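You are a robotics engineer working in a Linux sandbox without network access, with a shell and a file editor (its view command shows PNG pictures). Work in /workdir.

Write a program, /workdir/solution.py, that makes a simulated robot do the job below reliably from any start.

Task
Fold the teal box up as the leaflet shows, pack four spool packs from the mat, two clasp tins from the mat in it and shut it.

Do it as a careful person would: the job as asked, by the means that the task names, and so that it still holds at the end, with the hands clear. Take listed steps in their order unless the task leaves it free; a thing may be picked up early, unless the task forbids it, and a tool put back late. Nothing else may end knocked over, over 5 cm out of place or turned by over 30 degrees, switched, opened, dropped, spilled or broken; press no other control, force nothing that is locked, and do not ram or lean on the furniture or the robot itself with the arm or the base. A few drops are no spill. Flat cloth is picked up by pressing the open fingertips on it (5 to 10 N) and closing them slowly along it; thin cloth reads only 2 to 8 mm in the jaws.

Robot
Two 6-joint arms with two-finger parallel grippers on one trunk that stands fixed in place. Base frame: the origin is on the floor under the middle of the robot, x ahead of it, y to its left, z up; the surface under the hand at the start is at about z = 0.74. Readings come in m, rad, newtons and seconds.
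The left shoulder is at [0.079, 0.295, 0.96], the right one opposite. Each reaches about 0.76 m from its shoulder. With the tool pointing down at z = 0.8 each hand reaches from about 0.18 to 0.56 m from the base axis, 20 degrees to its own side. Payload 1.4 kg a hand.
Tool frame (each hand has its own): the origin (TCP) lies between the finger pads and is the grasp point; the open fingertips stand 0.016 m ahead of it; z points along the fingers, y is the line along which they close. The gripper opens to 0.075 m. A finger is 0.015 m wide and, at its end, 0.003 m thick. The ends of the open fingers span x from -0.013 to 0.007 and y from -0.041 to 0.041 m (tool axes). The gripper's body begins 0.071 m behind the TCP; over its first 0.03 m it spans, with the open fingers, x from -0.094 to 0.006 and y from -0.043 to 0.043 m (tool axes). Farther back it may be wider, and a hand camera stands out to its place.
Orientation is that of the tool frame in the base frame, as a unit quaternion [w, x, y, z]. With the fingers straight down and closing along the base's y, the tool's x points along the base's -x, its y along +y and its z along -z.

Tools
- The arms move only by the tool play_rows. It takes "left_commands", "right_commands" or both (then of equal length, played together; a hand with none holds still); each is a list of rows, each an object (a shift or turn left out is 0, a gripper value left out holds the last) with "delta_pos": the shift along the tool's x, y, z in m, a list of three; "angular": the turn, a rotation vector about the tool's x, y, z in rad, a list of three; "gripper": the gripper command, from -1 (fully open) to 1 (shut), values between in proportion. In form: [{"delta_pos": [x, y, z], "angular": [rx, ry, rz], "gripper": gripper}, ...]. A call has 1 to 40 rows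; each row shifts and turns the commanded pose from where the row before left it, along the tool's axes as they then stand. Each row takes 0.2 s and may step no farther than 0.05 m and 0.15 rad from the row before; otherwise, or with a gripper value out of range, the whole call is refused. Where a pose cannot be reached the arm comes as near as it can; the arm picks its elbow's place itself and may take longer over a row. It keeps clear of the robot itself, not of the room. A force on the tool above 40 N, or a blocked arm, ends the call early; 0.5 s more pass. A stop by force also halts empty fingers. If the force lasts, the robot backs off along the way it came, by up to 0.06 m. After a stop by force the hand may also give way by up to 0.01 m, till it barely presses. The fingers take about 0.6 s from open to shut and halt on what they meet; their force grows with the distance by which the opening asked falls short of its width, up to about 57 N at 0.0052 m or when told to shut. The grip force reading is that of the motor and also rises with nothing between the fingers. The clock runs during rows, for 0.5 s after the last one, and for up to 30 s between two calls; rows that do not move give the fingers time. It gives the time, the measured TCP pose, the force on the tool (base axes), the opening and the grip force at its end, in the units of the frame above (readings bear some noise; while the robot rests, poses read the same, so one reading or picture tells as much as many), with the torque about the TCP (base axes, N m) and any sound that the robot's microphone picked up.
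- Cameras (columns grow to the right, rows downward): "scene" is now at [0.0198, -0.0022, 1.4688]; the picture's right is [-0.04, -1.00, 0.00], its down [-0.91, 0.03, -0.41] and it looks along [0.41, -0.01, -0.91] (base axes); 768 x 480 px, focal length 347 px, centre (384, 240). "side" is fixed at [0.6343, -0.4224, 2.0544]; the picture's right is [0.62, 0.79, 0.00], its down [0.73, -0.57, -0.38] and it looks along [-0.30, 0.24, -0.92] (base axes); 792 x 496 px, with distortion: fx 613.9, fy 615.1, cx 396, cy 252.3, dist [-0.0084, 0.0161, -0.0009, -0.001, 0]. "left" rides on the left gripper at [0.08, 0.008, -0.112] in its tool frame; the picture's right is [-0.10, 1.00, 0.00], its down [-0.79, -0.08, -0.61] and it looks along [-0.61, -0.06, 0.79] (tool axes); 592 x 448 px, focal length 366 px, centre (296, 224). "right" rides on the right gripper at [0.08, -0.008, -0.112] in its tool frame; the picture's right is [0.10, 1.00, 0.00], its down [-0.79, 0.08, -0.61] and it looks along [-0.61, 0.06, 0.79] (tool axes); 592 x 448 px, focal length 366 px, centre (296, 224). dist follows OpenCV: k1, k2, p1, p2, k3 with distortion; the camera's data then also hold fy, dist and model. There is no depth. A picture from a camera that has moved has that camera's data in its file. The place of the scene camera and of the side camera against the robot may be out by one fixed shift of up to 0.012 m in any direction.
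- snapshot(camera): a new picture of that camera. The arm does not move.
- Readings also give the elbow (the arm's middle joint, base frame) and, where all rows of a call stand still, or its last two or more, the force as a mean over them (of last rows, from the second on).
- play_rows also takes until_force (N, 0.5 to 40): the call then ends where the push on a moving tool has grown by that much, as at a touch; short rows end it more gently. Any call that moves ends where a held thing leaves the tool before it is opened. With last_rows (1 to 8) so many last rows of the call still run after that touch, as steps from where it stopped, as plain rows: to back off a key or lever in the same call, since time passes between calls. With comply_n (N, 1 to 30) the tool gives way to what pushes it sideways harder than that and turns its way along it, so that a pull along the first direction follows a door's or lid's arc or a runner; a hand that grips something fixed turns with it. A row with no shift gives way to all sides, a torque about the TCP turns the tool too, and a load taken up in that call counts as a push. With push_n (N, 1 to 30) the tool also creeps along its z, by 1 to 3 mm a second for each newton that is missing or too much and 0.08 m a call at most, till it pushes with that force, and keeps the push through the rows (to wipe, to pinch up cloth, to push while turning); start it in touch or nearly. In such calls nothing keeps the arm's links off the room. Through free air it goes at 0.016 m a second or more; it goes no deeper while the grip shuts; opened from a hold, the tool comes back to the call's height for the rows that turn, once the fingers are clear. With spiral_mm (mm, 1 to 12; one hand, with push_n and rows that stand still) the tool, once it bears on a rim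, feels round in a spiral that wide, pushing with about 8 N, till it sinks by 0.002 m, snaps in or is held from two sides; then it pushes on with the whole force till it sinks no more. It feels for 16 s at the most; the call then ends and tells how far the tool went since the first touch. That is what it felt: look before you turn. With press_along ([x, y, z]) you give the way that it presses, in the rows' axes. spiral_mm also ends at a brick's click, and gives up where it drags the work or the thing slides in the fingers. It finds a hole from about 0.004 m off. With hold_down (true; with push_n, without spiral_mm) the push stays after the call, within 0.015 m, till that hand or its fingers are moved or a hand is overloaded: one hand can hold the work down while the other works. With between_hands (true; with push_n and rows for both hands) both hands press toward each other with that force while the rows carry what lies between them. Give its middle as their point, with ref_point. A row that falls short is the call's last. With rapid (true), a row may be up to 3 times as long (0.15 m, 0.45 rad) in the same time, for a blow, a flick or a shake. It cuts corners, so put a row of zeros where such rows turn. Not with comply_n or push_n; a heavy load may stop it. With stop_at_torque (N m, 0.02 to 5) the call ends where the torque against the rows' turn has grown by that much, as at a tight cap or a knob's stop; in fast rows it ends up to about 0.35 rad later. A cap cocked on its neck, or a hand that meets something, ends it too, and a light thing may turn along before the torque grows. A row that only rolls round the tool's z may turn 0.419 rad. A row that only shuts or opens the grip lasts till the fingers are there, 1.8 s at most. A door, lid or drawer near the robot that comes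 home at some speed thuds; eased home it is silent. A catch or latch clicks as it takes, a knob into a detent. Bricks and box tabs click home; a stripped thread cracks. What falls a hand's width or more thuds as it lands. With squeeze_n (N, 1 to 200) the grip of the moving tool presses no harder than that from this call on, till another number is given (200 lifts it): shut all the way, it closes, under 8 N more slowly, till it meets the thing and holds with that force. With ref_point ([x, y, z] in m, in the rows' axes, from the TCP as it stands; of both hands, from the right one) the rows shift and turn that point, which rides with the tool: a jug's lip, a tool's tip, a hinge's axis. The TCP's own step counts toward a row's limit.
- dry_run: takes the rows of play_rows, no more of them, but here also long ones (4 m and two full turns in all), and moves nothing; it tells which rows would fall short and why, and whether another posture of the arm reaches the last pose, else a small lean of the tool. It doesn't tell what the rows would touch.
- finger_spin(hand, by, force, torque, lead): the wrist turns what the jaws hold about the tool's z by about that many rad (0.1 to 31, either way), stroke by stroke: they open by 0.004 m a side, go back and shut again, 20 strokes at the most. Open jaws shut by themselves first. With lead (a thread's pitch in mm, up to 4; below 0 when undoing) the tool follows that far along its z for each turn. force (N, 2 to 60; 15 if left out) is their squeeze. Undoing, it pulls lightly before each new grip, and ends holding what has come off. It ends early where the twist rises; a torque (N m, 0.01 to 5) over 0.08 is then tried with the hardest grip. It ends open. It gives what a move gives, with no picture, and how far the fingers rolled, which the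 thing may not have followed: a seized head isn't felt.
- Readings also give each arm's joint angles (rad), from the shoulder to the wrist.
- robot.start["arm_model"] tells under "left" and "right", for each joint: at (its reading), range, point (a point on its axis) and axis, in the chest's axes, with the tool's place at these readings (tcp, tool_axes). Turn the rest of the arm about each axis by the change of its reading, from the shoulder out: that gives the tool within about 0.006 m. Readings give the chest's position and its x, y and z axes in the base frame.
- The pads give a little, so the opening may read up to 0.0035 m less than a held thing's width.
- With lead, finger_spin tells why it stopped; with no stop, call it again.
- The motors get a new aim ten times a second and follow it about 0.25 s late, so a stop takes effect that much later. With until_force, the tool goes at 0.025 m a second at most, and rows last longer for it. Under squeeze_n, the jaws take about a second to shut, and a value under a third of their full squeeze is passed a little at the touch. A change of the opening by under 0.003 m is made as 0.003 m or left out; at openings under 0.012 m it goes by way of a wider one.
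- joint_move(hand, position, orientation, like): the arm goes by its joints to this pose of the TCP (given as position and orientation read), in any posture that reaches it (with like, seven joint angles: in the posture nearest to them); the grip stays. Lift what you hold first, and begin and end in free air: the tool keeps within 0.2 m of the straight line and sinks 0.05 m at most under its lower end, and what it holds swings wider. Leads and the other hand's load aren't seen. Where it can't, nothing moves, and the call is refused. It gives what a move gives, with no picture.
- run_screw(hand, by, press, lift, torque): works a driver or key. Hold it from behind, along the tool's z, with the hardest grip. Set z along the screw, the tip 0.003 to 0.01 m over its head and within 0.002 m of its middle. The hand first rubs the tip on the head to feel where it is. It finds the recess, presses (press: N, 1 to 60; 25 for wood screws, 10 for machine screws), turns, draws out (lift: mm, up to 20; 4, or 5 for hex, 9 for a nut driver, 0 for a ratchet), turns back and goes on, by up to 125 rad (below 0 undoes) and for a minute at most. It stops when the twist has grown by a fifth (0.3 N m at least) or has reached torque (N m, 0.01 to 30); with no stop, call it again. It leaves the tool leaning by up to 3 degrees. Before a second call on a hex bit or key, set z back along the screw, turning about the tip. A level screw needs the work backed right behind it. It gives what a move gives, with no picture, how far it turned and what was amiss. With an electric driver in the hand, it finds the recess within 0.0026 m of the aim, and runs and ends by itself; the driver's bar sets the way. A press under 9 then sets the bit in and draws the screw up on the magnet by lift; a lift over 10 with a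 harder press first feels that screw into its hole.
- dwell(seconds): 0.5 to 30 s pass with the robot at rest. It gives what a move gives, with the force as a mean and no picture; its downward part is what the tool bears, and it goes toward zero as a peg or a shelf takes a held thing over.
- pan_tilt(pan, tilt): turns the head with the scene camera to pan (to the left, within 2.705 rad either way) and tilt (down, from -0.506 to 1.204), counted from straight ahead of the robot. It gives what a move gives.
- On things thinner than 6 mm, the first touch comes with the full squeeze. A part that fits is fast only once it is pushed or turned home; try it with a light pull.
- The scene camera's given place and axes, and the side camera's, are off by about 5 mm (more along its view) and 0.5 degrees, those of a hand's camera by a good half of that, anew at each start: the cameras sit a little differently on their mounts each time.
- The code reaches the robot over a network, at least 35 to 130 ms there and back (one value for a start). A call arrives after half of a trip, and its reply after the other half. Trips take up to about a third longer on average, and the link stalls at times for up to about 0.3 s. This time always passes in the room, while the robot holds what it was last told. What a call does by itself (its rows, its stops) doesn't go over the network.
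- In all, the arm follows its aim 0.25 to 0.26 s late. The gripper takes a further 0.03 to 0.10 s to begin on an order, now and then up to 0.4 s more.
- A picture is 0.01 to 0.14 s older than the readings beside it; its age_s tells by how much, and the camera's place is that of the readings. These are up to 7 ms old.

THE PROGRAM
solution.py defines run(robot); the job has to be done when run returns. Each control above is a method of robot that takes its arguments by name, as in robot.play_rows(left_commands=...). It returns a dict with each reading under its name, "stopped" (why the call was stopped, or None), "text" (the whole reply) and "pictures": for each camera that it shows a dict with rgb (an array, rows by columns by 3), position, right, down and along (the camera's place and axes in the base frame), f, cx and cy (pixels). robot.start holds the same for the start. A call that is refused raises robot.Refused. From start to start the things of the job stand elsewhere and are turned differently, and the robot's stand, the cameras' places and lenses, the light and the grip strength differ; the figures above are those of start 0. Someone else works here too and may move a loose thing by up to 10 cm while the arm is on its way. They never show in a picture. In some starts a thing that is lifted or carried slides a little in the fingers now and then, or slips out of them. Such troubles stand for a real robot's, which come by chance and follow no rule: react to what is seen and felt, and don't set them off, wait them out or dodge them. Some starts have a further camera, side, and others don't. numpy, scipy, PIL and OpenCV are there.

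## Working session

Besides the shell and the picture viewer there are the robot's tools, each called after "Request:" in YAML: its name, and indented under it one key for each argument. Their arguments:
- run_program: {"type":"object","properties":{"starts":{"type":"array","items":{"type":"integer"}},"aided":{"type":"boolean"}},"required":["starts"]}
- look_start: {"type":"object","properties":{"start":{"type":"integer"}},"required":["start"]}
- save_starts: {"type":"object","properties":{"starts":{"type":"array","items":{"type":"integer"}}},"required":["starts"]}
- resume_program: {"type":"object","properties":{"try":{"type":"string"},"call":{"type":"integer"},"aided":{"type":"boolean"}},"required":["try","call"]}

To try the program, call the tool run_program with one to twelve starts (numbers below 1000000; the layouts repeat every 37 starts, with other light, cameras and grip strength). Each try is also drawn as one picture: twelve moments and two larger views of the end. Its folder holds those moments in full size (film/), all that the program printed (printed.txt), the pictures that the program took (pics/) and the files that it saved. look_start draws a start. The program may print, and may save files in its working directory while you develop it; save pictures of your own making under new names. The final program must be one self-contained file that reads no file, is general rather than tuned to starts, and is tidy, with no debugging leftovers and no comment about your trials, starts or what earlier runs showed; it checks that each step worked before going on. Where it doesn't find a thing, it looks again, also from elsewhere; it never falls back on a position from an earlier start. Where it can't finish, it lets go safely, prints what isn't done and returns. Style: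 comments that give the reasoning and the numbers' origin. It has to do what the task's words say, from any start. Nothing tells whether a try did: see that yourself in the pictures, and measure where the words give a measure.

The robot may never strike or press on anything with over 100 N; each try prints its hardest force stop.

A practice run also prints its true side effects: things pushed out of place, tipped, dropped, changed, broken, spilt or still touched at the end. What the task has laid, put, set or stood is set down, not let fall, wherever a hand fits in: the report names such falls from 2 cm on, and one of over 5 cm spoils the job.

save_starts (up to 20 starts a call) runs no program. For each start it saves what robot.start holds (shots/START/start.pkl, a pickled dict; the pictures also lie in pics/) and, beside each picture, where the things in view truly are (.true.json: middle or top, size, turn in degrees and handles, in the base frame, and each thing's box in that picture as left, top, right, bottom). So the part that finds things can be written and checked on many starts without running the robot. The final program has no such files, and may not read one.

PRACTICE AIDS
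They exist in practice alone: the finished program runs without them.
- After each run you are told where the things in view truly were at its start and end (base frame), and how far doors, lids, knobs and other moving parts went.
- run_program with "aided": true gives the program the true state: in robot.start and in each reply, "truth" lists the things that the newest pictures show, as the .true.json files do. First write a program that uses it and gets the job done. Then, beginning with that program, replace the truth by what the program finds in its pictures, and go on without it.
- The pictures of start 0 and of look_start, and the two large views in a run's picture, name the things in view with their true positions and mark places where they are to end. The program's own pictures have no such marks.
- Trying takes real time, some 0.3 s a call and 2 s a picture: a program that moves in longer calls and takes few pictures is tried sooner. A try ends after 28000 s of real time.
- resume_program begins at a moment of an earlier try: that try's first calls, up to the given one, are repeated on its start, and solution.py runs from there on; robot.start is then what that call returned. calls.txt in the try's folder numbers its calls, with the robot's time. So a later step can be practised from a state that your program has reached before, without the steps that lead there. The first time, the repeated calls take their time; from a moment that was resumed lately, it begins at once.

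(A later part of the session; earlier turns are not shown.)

Request:
run_program:
  starts: [9,3,20,26]

```text
start 9: the program ran to its end; ended at 154 s after 73 calls; force stops 0; side effects: none; picture: runs/095_start9/film.png
truly, at the start (base frame, m): teal box middle [0.397, -0.143, 0.741], turned -173.0 degrees; spool pack middle [0.456, 0.171, 0.759], turned -85.0 degrees; teal box inside top [0.397, -0.145, 0.743], turned -173.0 degrees; spool pack middle [0.368, 0.173, 0.759], turned -96.0 degrees; spool pack middle [0.371, 0.267, 0.759], turned -87.0 degrees; spool pack middle [0.459, 0.265, 0.759], turned -93.0 degrees; clasp tin middle [0.544, 0.169, 0.756], turned -91.0 degrees; clasp tin middle [0.547, 0.263, 0.756], turned -91.0 degrees; teal box right front ear middle [0.262, -0.046, 0.741], turned to -0.0 degrees (shut 90.0, open 0.0); teal box wall top middle [0.38, -0.001, 0.741], turned to -0.0 degrees (shut 90.0, open 0.0); teal box front wall middle [0.384, -0.03, 0.741], turned to -0.0 degrees (shut 90.0, open 0.0); teal box inner wall middle [0.377, 0.028, 0.741], turned to -0.0 degrees (shut 90.0, open 0.0); teal box right side middle [0.275, -0.157, 0.741], turned to 0.0 degrees (shut 90.0, open 0.0); mat middle [0.457, 0.218, 0.742], turned -91.0 degrees; teal box right back ear middle [0.288, -0.269, 0.741], turned to 0.0 degrees (shut 90.0, open 0.0); teal box left front ear middle [0.506, -0.017, 0.741], turned to -0.0 degrees (shut 90.0, open 0.0)
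truly, at the end (base frame, m): teal box middle [0.397, -0.143, 0.741], turned -173.0 degrees; spool pack middle [0.456, 0.171, 0.759], turned -85.0 degrees; teal box inside top [0.397, -0.145, 0.743], turned -173.0 degrees; spool pack middle [0.368, 0.173, 0.759], turned -96.0 degrees; spool pack middle [0.371, 0.267, 0.759], turned -87.0 degrees; spool pack middle [0.459, 0.265, 0.759], turned -93.0 degrees; clasp tin middle [0.544, 0.169, 0.756], turned -91.0 degrees; clasp tin middle [0.547, 0.263, 0.756], turned -91.0 degrees; teal box right lid wing middle [0.311, -0.379, 0.741], turned to 0.0 degrees (shut 90.0, open 0.0); teal box lid flap middle [0.435, -0.466, 0.741], turned to 0.0 degrees (shut 90.0, open 0.0); teal box lid middle [0.423, -0.363, 0.741], turned to 0.0 degrees (shut 90.0, open 0.0); teal box right back ear middle [0.288, -0.269, 0.741], turned to 0.0 degrees (shut 90.0, open 0.0); teal box back wall middle [0.41, -0.255, 0.741], turned to -0.0 degrees (shut 90.0, open 0.0); teal box left lid wing middle [0.535, -0.353, 0.741], turned to 0.0 degrees (shut 90.0, open 0.0); teal box left back ear middle [0.532, -0.24, 0.741], turned to 0.0 degrees (shut 90.0, open 0.0); teal box right side middle [0.275, -0.157, 0.741], turned to 0.0 degrees (shut 90.0, open 0.0)
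truly, parts that move: teal box right front ear turns from 90 (shut) to 0 (open) degrees: -0 at the start, -0 to -0 on the way, -0 at the end; teal box wall top turns from 90 (shut) to 0 (open) degrees: -0 at the start, -0 to -0 on the way, -0 at the end; teal box front wall turns from 90 (shut) to 0 (open) degrees: -0 at the start, -0 to -0 on the way, -0 at the end; teal box inner wall turns from 90 (shut) to 0 (open) degrees: -0 at the start, -0 to -0 on the way, -0 at the end; teal box right side turns from 90 (shut) to 0 (open) degrees: 0 at the start, 0 to 0 on the way, 0 at the end; teal box right back ear turns from 90 (shut) to 0 (open) degrees: 0 at the start, 0 to 0 on the way, 0 at the end; teal box left front ear turns from 90 (shut) to 0 (open) degrees: -0 at the start, -0 to -0 on the way, -0 at the end; teal box right lid wing turns from 90 (shut) to 0 (open) degrees: 0 at the start, 0 to 0 on the way, 0 at the end

start 3: the program ran to its end; ended at 157 s after 73 calls; force stops 0; side effects: none; picture: runs/095_start3/film.png
truly, at the start (base frame, m): teal box middle [0.349, -0.203, 0.741], turned -166.0 degrees; spool pack middle [0.368, 0.128, 0.759], turned -100.0 degrees; teal box inside top [0.349, -0.205, 0.743], turned -166.0 degrees; spool pack middle [0.464, 0.215, 0.759], turned -97.0 degrees; spool pack middle [0.376, 0.222, 0.759], turned -91.0 degrees; spool pack middle [0.456, 0.121, 0.759], turned -89.0 degrees; clasp tin middle [0.551, 0.207, 0.756], turned -95.0 degrees; clasp tin middle [0.543, 0.114, 0.756], turned -95.0 degrees; teal box wall top middle [0.313, -0.065, 0.741], turned to -0.0 degrees (shut 90.0, open 0.0); teal box inner wall middle [0.306, -0.036, 0.741], turned to -0.0 degrees (shut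 90.0, open 0.0); teal box front wall middle [0.321, -0.094, 0.741], turned to -0.0 degrees (shut 90.0, open 0.0); teal box right front ear middle [0.202, -0.125, 0.741], turned to -0.0 degrees (shut 90.0, open 0.0); teal box right side middle [0.229, -0.234, 0.741], turned to 0.0 degrees (shut 90.0, open 0.0); teal box left front ear middle [0.44, -0.064, 0.741], turned to -0.0 degrees (shut 90.0, open 0.0); teal box left side middle [0.468, -0.173, 0.741], turned to 0.0 degrees (shut 90.0, open 0.0); teal box back wall middle [0.376, -0.313, 0.741], turned to -0.0 degrees (shut 90.0, open 0.0)
truly, at the end (base frame, m): teal box middle [0.349, -0.203, 0.741], turned -166.0 degrees; spool pack middle [0.368, 0.128, 0.759], turned -100.0 degrees; teal box inside top [0.349, -0.205, 0.743], turned -166.0 degrees; spool pack middle [0.464, 0.215, 0.759], turned -97.0 degrees; spool pack middle [0.376, 0.222, 0.759], turned -91.0 degrees; spool pack middle [0.456, 0.121, 0.759], turned -89.0 degrees; clasp tin middle [0.551, 0.207, 0.756], turned -95.0 degrees; clasp tin middle [0.543, 0.114, 0.756], turned -95.0 degrees; teal box left side middle [0.468, -0.173, 0.741], turned to 0.0 degrees (shut 90.0, open 0.0); teal box back wall middle [0.376, -0.313, 0.741], turned to -0.0 degrees (shut 90.0, open 0.0); teal box front wall middle [0.321, -0.094, 0.741], turned to -0.0 degrees (shut 90.0, open 0.0); teal box left back ear middle [0.496, -0.282, 0.741], turned to 0.0 degrees (shut 90.0, open 0.0); teal box left front ear middle [0.44, -0.064, 0.741], turned to -0.0 degrees (shut 90.0, open 0.0); teal box wall top middle [0.313, -0.065, 0.741], turned to -0.0 degrees (shut 90.0, open 0.0); teal box right side middle [0.229, -0.234, 0.741], turned to 0.0 degrees (shut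 90.0, open 0.0); teal box inner wall middle [0.306, -0.036, 0.741], turned to -0.0 degrees (shut 90.0, open 0.0)
truly, parts that move: teal box wall top turns from 90 (shut) to 0 (open) degrees: -0 at the start, -0 to -0 on the way, -0 at the end; teal box inner wall turns from 90 (shut) to 0 (open) degrees: -0 at the start, -0 to -0 on the way, -0 at the end; teal box front wall turns from 90 (shut) to 0 (open) degrees: -0 at the start, -0 to -0 on the way, -0 at the end; teal box right front ear turns from 90 (shut) to 0 (open) degrees: -0 at the start, -0 to -0 on the way, -0 at the end; teal box right side turns from 90 (shut) to 0 (open) degrees: 0 at the start, 0 to 0 on the way, 0 at the end; teal box left front ear turns from 90 (shut) to 0 (open) degrees: -0 at the start, -0 to -0 on the way, -0 at the end; teal box left side turns from 90 (shut) to 0 (open) degrees: 0 at the start, 0 to 0 on the way, 0 at the end; teal box back wall turns from 90 (shut) to 0 (open) degrees: -0 at the start, -0 to -0 on the way, -0 at the end

start 20: the program ran to its end; ended at 154 s after 73 calls; force stops 0; side effects: none; picture: runs/095_start20/film.png
truly, at the start (base frame, m): teal box middle [0.482, -0.147, 0.741], turned -163.0 degrees; spool pack middle [0.596, 0.273, 0.759], turned 95.0 degrees; teal box inside top [0.482, -0.148, 0.743], turned -163.0 degrees; spool pack middle [0.526, 0.165, 0.759], turned 98.0 degrees; spool pack middle [0.613, 0.181, 0.759], turned 104.0 degrees; spool pack middle [0.509, 0.257, 0.759], turned 106.0 degrees; clasp tin middle [0.44, 0.149, 0.756], turned 100.0 degrees; clasp tin middle [0.423, 0.241, 0.756], turned 100.0 degrees; teal box right front ear middle [0.331, -0.076, 0.741], turned to -0.0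 degrees (shut 90.0, open 0.0); teal box right side middle [0.364, -0.183, 0.741], turned to 0.0 degrees (shut 90.0, open 0.0); teal box front wall middle [0.448, -0.039, 0.741], turned to -0.0 degrees (shut 90.0, open 0.0); teal box wall top middle [0.439, -0.01, 0.741], turned to -0.0 degrees (shut 90.0, open 0.0); teal box inner wall middle [0.43, 0.018, 0.741], turned to -0.0 degrees (shut 90.0, open 0.0); mat middle [0.518, 0.211, 0.742], turned 100.0 degrees; teal box right back ear middle [0.397, -0.291, 0.741], turned to 0.0 degrees (shut 90.0, open 0.0); teal box back wall middle [0.515, -0.255, 0.741], turned to -0.0 degrees (shut 90.0, open 0.0)
truly, at the end (base frame, m): teal box middle [0.482, -0.147, 0.741], turned -163.0 degrees; spool pack middle [0.596, 0.273, 0.759], turned 95.0 degrees; teal box inside top [0.482, -0.148, 0.743], turned -163.0 degrees; spool pack middle [0.526, 0.165, 0.759], turned 98.0 degrees; spool pack middle [0.613, 0.181, 0.759], turned 104.0 degrees; spool pack middle [0.509, 0.257, 0.759], turned 106.0 degrees; clasp tin middle [0.44, 0.149, 0.756], turned 100.0 degrees; clasp tin middle [0.423, 0.241, 0.756], turned 100.0 degrees; mat middle [0.518, 0.211, 0.742], turned 100.0 degrees; teal box right back ear middle [0.397, -0.291, 0.741], turned to 0.0 degrees (shut 90.0, open 0.0); teal box right side middle [0.364, -0.183, 0.741], turned to 0.0 degrees (shut 90.0, open 0.0); teal box right lid wing middle [0.441, -0.395, 0.741], turned to 0.0 degrees (shut 90.0, open 0.0); teal box back wall middle [0.515, -0.255, 0.741], turned to -0.0 degrees (shut 90.0, open 0.0); teal box lid middle [0.547, -0.358, 0.741], turned to 0.0 degrees (shut 90.0, open 0.0); teal box right front ear middle [0.331, -0.076, 0.741], turned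 to -0.0 degrees (shut 90.0, open 0.0); teal box inner wall middle [0.43, 0.018, 0.741], turned to -0.0 degrees (shut 90.0, open 0.0)
truly, parts that move: teal box right front ear turns from 90 (shut) to 0 (open) degrees: -0 at the start, -0 to -0 on the way, -0 at the end; teal box right side turns from 90 (shut) to 0 (open) degrees: 0 at the start, 0 to 0 on the way, 0 at the end; teal box front wall turns from 90 (shut) to 0 (open) degrees: -0 at the start, -0 to -0 on the way, -0 at the end; teal box wall top turns from 90 (shut) to 0 (open) degrees: -0 at the start, -0 to -0 on the way, -0 at the end; teal box inner wall turns from 90 (shut) to 0 (open) degrees: -0 at the start, -0 to -0 on the way, -0 at the end; teal box right back ear turns from 90 (shut) to 0 (open) degrees: 0 at the start, 0 to 0 on the way, 0 at the end; teal box back wall turns from 90 (shut) to 0 (open) degrees: -0 at the start, -0 to -0 on the way, -0 at the end; teal box right lid wing turns from 90 (shut) to 0 (open) degrees: 0 at the start, 0 to 0 on the way, 0 at the end

start 26: the program ran to its end; ended at 149 s after 73 calls; force stops 0; side effects: none; picture: runs/095_start26/film.png
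truly, at the start (base frame, m): teal box middle [0.488, -0.292, 0.741], turned -167.0 degrees; spool pack middle [0.475, 0.092, 0.759], turned -78.0 degrees; teal box inside top [0.489, -0.294, 0.743], turned -167.0 degrees; spool pack middle [0.562, 0.105, 0.759], turned -84.0 degrees; spool pack middle [0.488, -0.001, 0.759], turned -87.0 degrees; spool pack middle [0.575, 0.012, 0.759], turned -76.0 degrees; clasp tin middle [0.649, 0.118, 0.756], turned -82.0 degrees; clasp tin middle [0.662, 0.025, 0.756], turned -82.0 degrees; teal box right front ear middle [0.343, -0.211, 0.741], turned to -0.0 degrees (shut 90.0, open 0.0); teal box inner wall middle [0.449, -0.124, 0.741], turned to -0.0 degrees (shut 90.0, open 0.0); teal box wall top middle [0.456, -0.153, 0.741], turned to -0.0 degrees (shut 90.0, open 0.0); teal box front wall middle [0.463, -0.182, 0.741], turned to -0.0 degrees (shut 90.0, open 0.0); teal box right side middle [0.368, -0.32, 0.741], turned to 0.0 degrees (shut 90.0, open 0.0); teal box left front ear middle [0.583, -0.155, 0.741], turned to -0.0 degrees (shut 90.0, open 0.0); teal box right back ear middle [0.394, -0.43, 0.741], turned to 0.0 degrees (shut 90.0, open 0.0); mat middle [0.568, 0.059, 0.742], turned -82.0 degrees
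truly, at the end (base frame, m): teal box middle [0.488, -0.292, 0.741], turned -167.0 degrees; spool pack middle [0.475, 0.092, 0.759], turned -78.0 degrees; teal box inside top [0.489, -0.294, 0.743], turned -167.0 degrees; spool pack middle [0.562, 0.105, 0.759], turned -84.0 degrees; spool pack middle [0.488, -0.001, 0.759], turned -87.0 degrees; spool pack middle [0.575, 0.012, 0.759], turned -76.0 degrees; clasp tin middle [0.649, 0.118, 0.756], turned -82.0 degrees; clasp tin middle [0.662, 0.025, 0.756], turned -82.0 degrees; teal box right side middle [0.368, -0.32, 0.741], turned to 0.0 degrees (shut 90.0, open 0.0); teal box right front ear middle [0.343, -0.211, 0.741], turned to -0.0 degrees (shut 90.0, open 0.0); teal box right back ear middle [0.394, -0.43, 0.741], turned to 0.0 degrees (shut 90.0, open 0.0); teal box front wall middle [0.463, -0.182, 0.741], turned to -0.0 degrees (shut 90.0, open 0.0); teal box back wall middle [0.514, -0.403, 0.741], turned to -0.0 degrees (shut 90.0, open 0.0); teal box wall top middle [0.456, -0.153, 0.741], turned to -0.0 degrees (shut 90.0, open 0.0); teal box inner wall middle [0.449, -0.124, 0.741], turned to -0.0 degrees (shut 90.0, open 0.0); teal box right lid wing middle [0.429, -0.537, 0.741], turned to 0.0 degrees (shut 90.0, open 0.0)
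truly, parts that move: teal box right front ear turns from 90 (shut) to 0 (open) degrees: -0 at the start, -0 to -0 on the way, -0 at the end; teal box inner wall turns from 90 (shut) to 0 (open) degrees: -0 at the start, -0 to -0 on the way, -0 at the end; teal box wall top turns from 90 (shut) to 0 (open) degrees: -0 at the start, -0 to -0 on the way, -0 at the end; teal box front wall turns from 90 (shut) to 0 (open) degrees: -0 at the start, -0 to -0 on the way, -0 at the end; teal box right side turns from 90 (shut) to 0 (open) degrees: 0 at the start, 0 to 0 on the way, 0 at the end; teal box left front ear turns from 90 (shut) to 0 (open) degrees: -0 at the start, -0 to -0 on the way, -0 at the end; teal box right back ear turns from 90 (shut) to 0 (open) degrees: 0 at the start, 0 to 0 on the way, 0 at the end; teal box back wall turns from 90 (shut) to 0 (open) degrees: -0 at the start, -0 to -0 on the way, -0 at the end
```

```bash
ls -la --time-style=full-iso /workdir/runs/09[5-8]*/log.pkl /workdir/runs/09[5-8]*/solution.py
```

```text
-rw-r--r-- 1 agent agent 46689 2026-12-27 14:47:03.888193557 +0000 /workdir/runs/095_start20/log.pkl
-rw-r--r-- 1 agent agent 14022 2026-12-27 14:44:21.859219736 +0000 /workdir/runs/095_start20/solution.py
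-rw-r--r-- 1 agent agent 46689 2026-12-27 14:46:58.054258585 +0000 /workdir/runs/095_start26/log.pkl
-rw-r--r-- 1 agent agent 14022 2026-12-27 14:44:22.830725191 +0000 /workdir/runs/095_start26/solution.py
-rw-r--r-- 1 agent agent 46689 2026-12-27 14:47:01.834379339 +0000 /workdir/runs/095_start3/log.pkl
-rw-r--r-- 1 agent agent 14022 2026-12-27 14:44:19.253343602 +0000 /workdir/runs/095_start3/solution.py
-rw-r--r-- 1 agent agent 46689 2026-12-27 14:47:01.656193463 +0000 /workdir/runs/095_start9/log.pkl
-rw-r--r-- 1 agent agent 14022 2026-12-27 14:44:22.005700031 +0000 /workdir/runs/095_start9/solution.py
```

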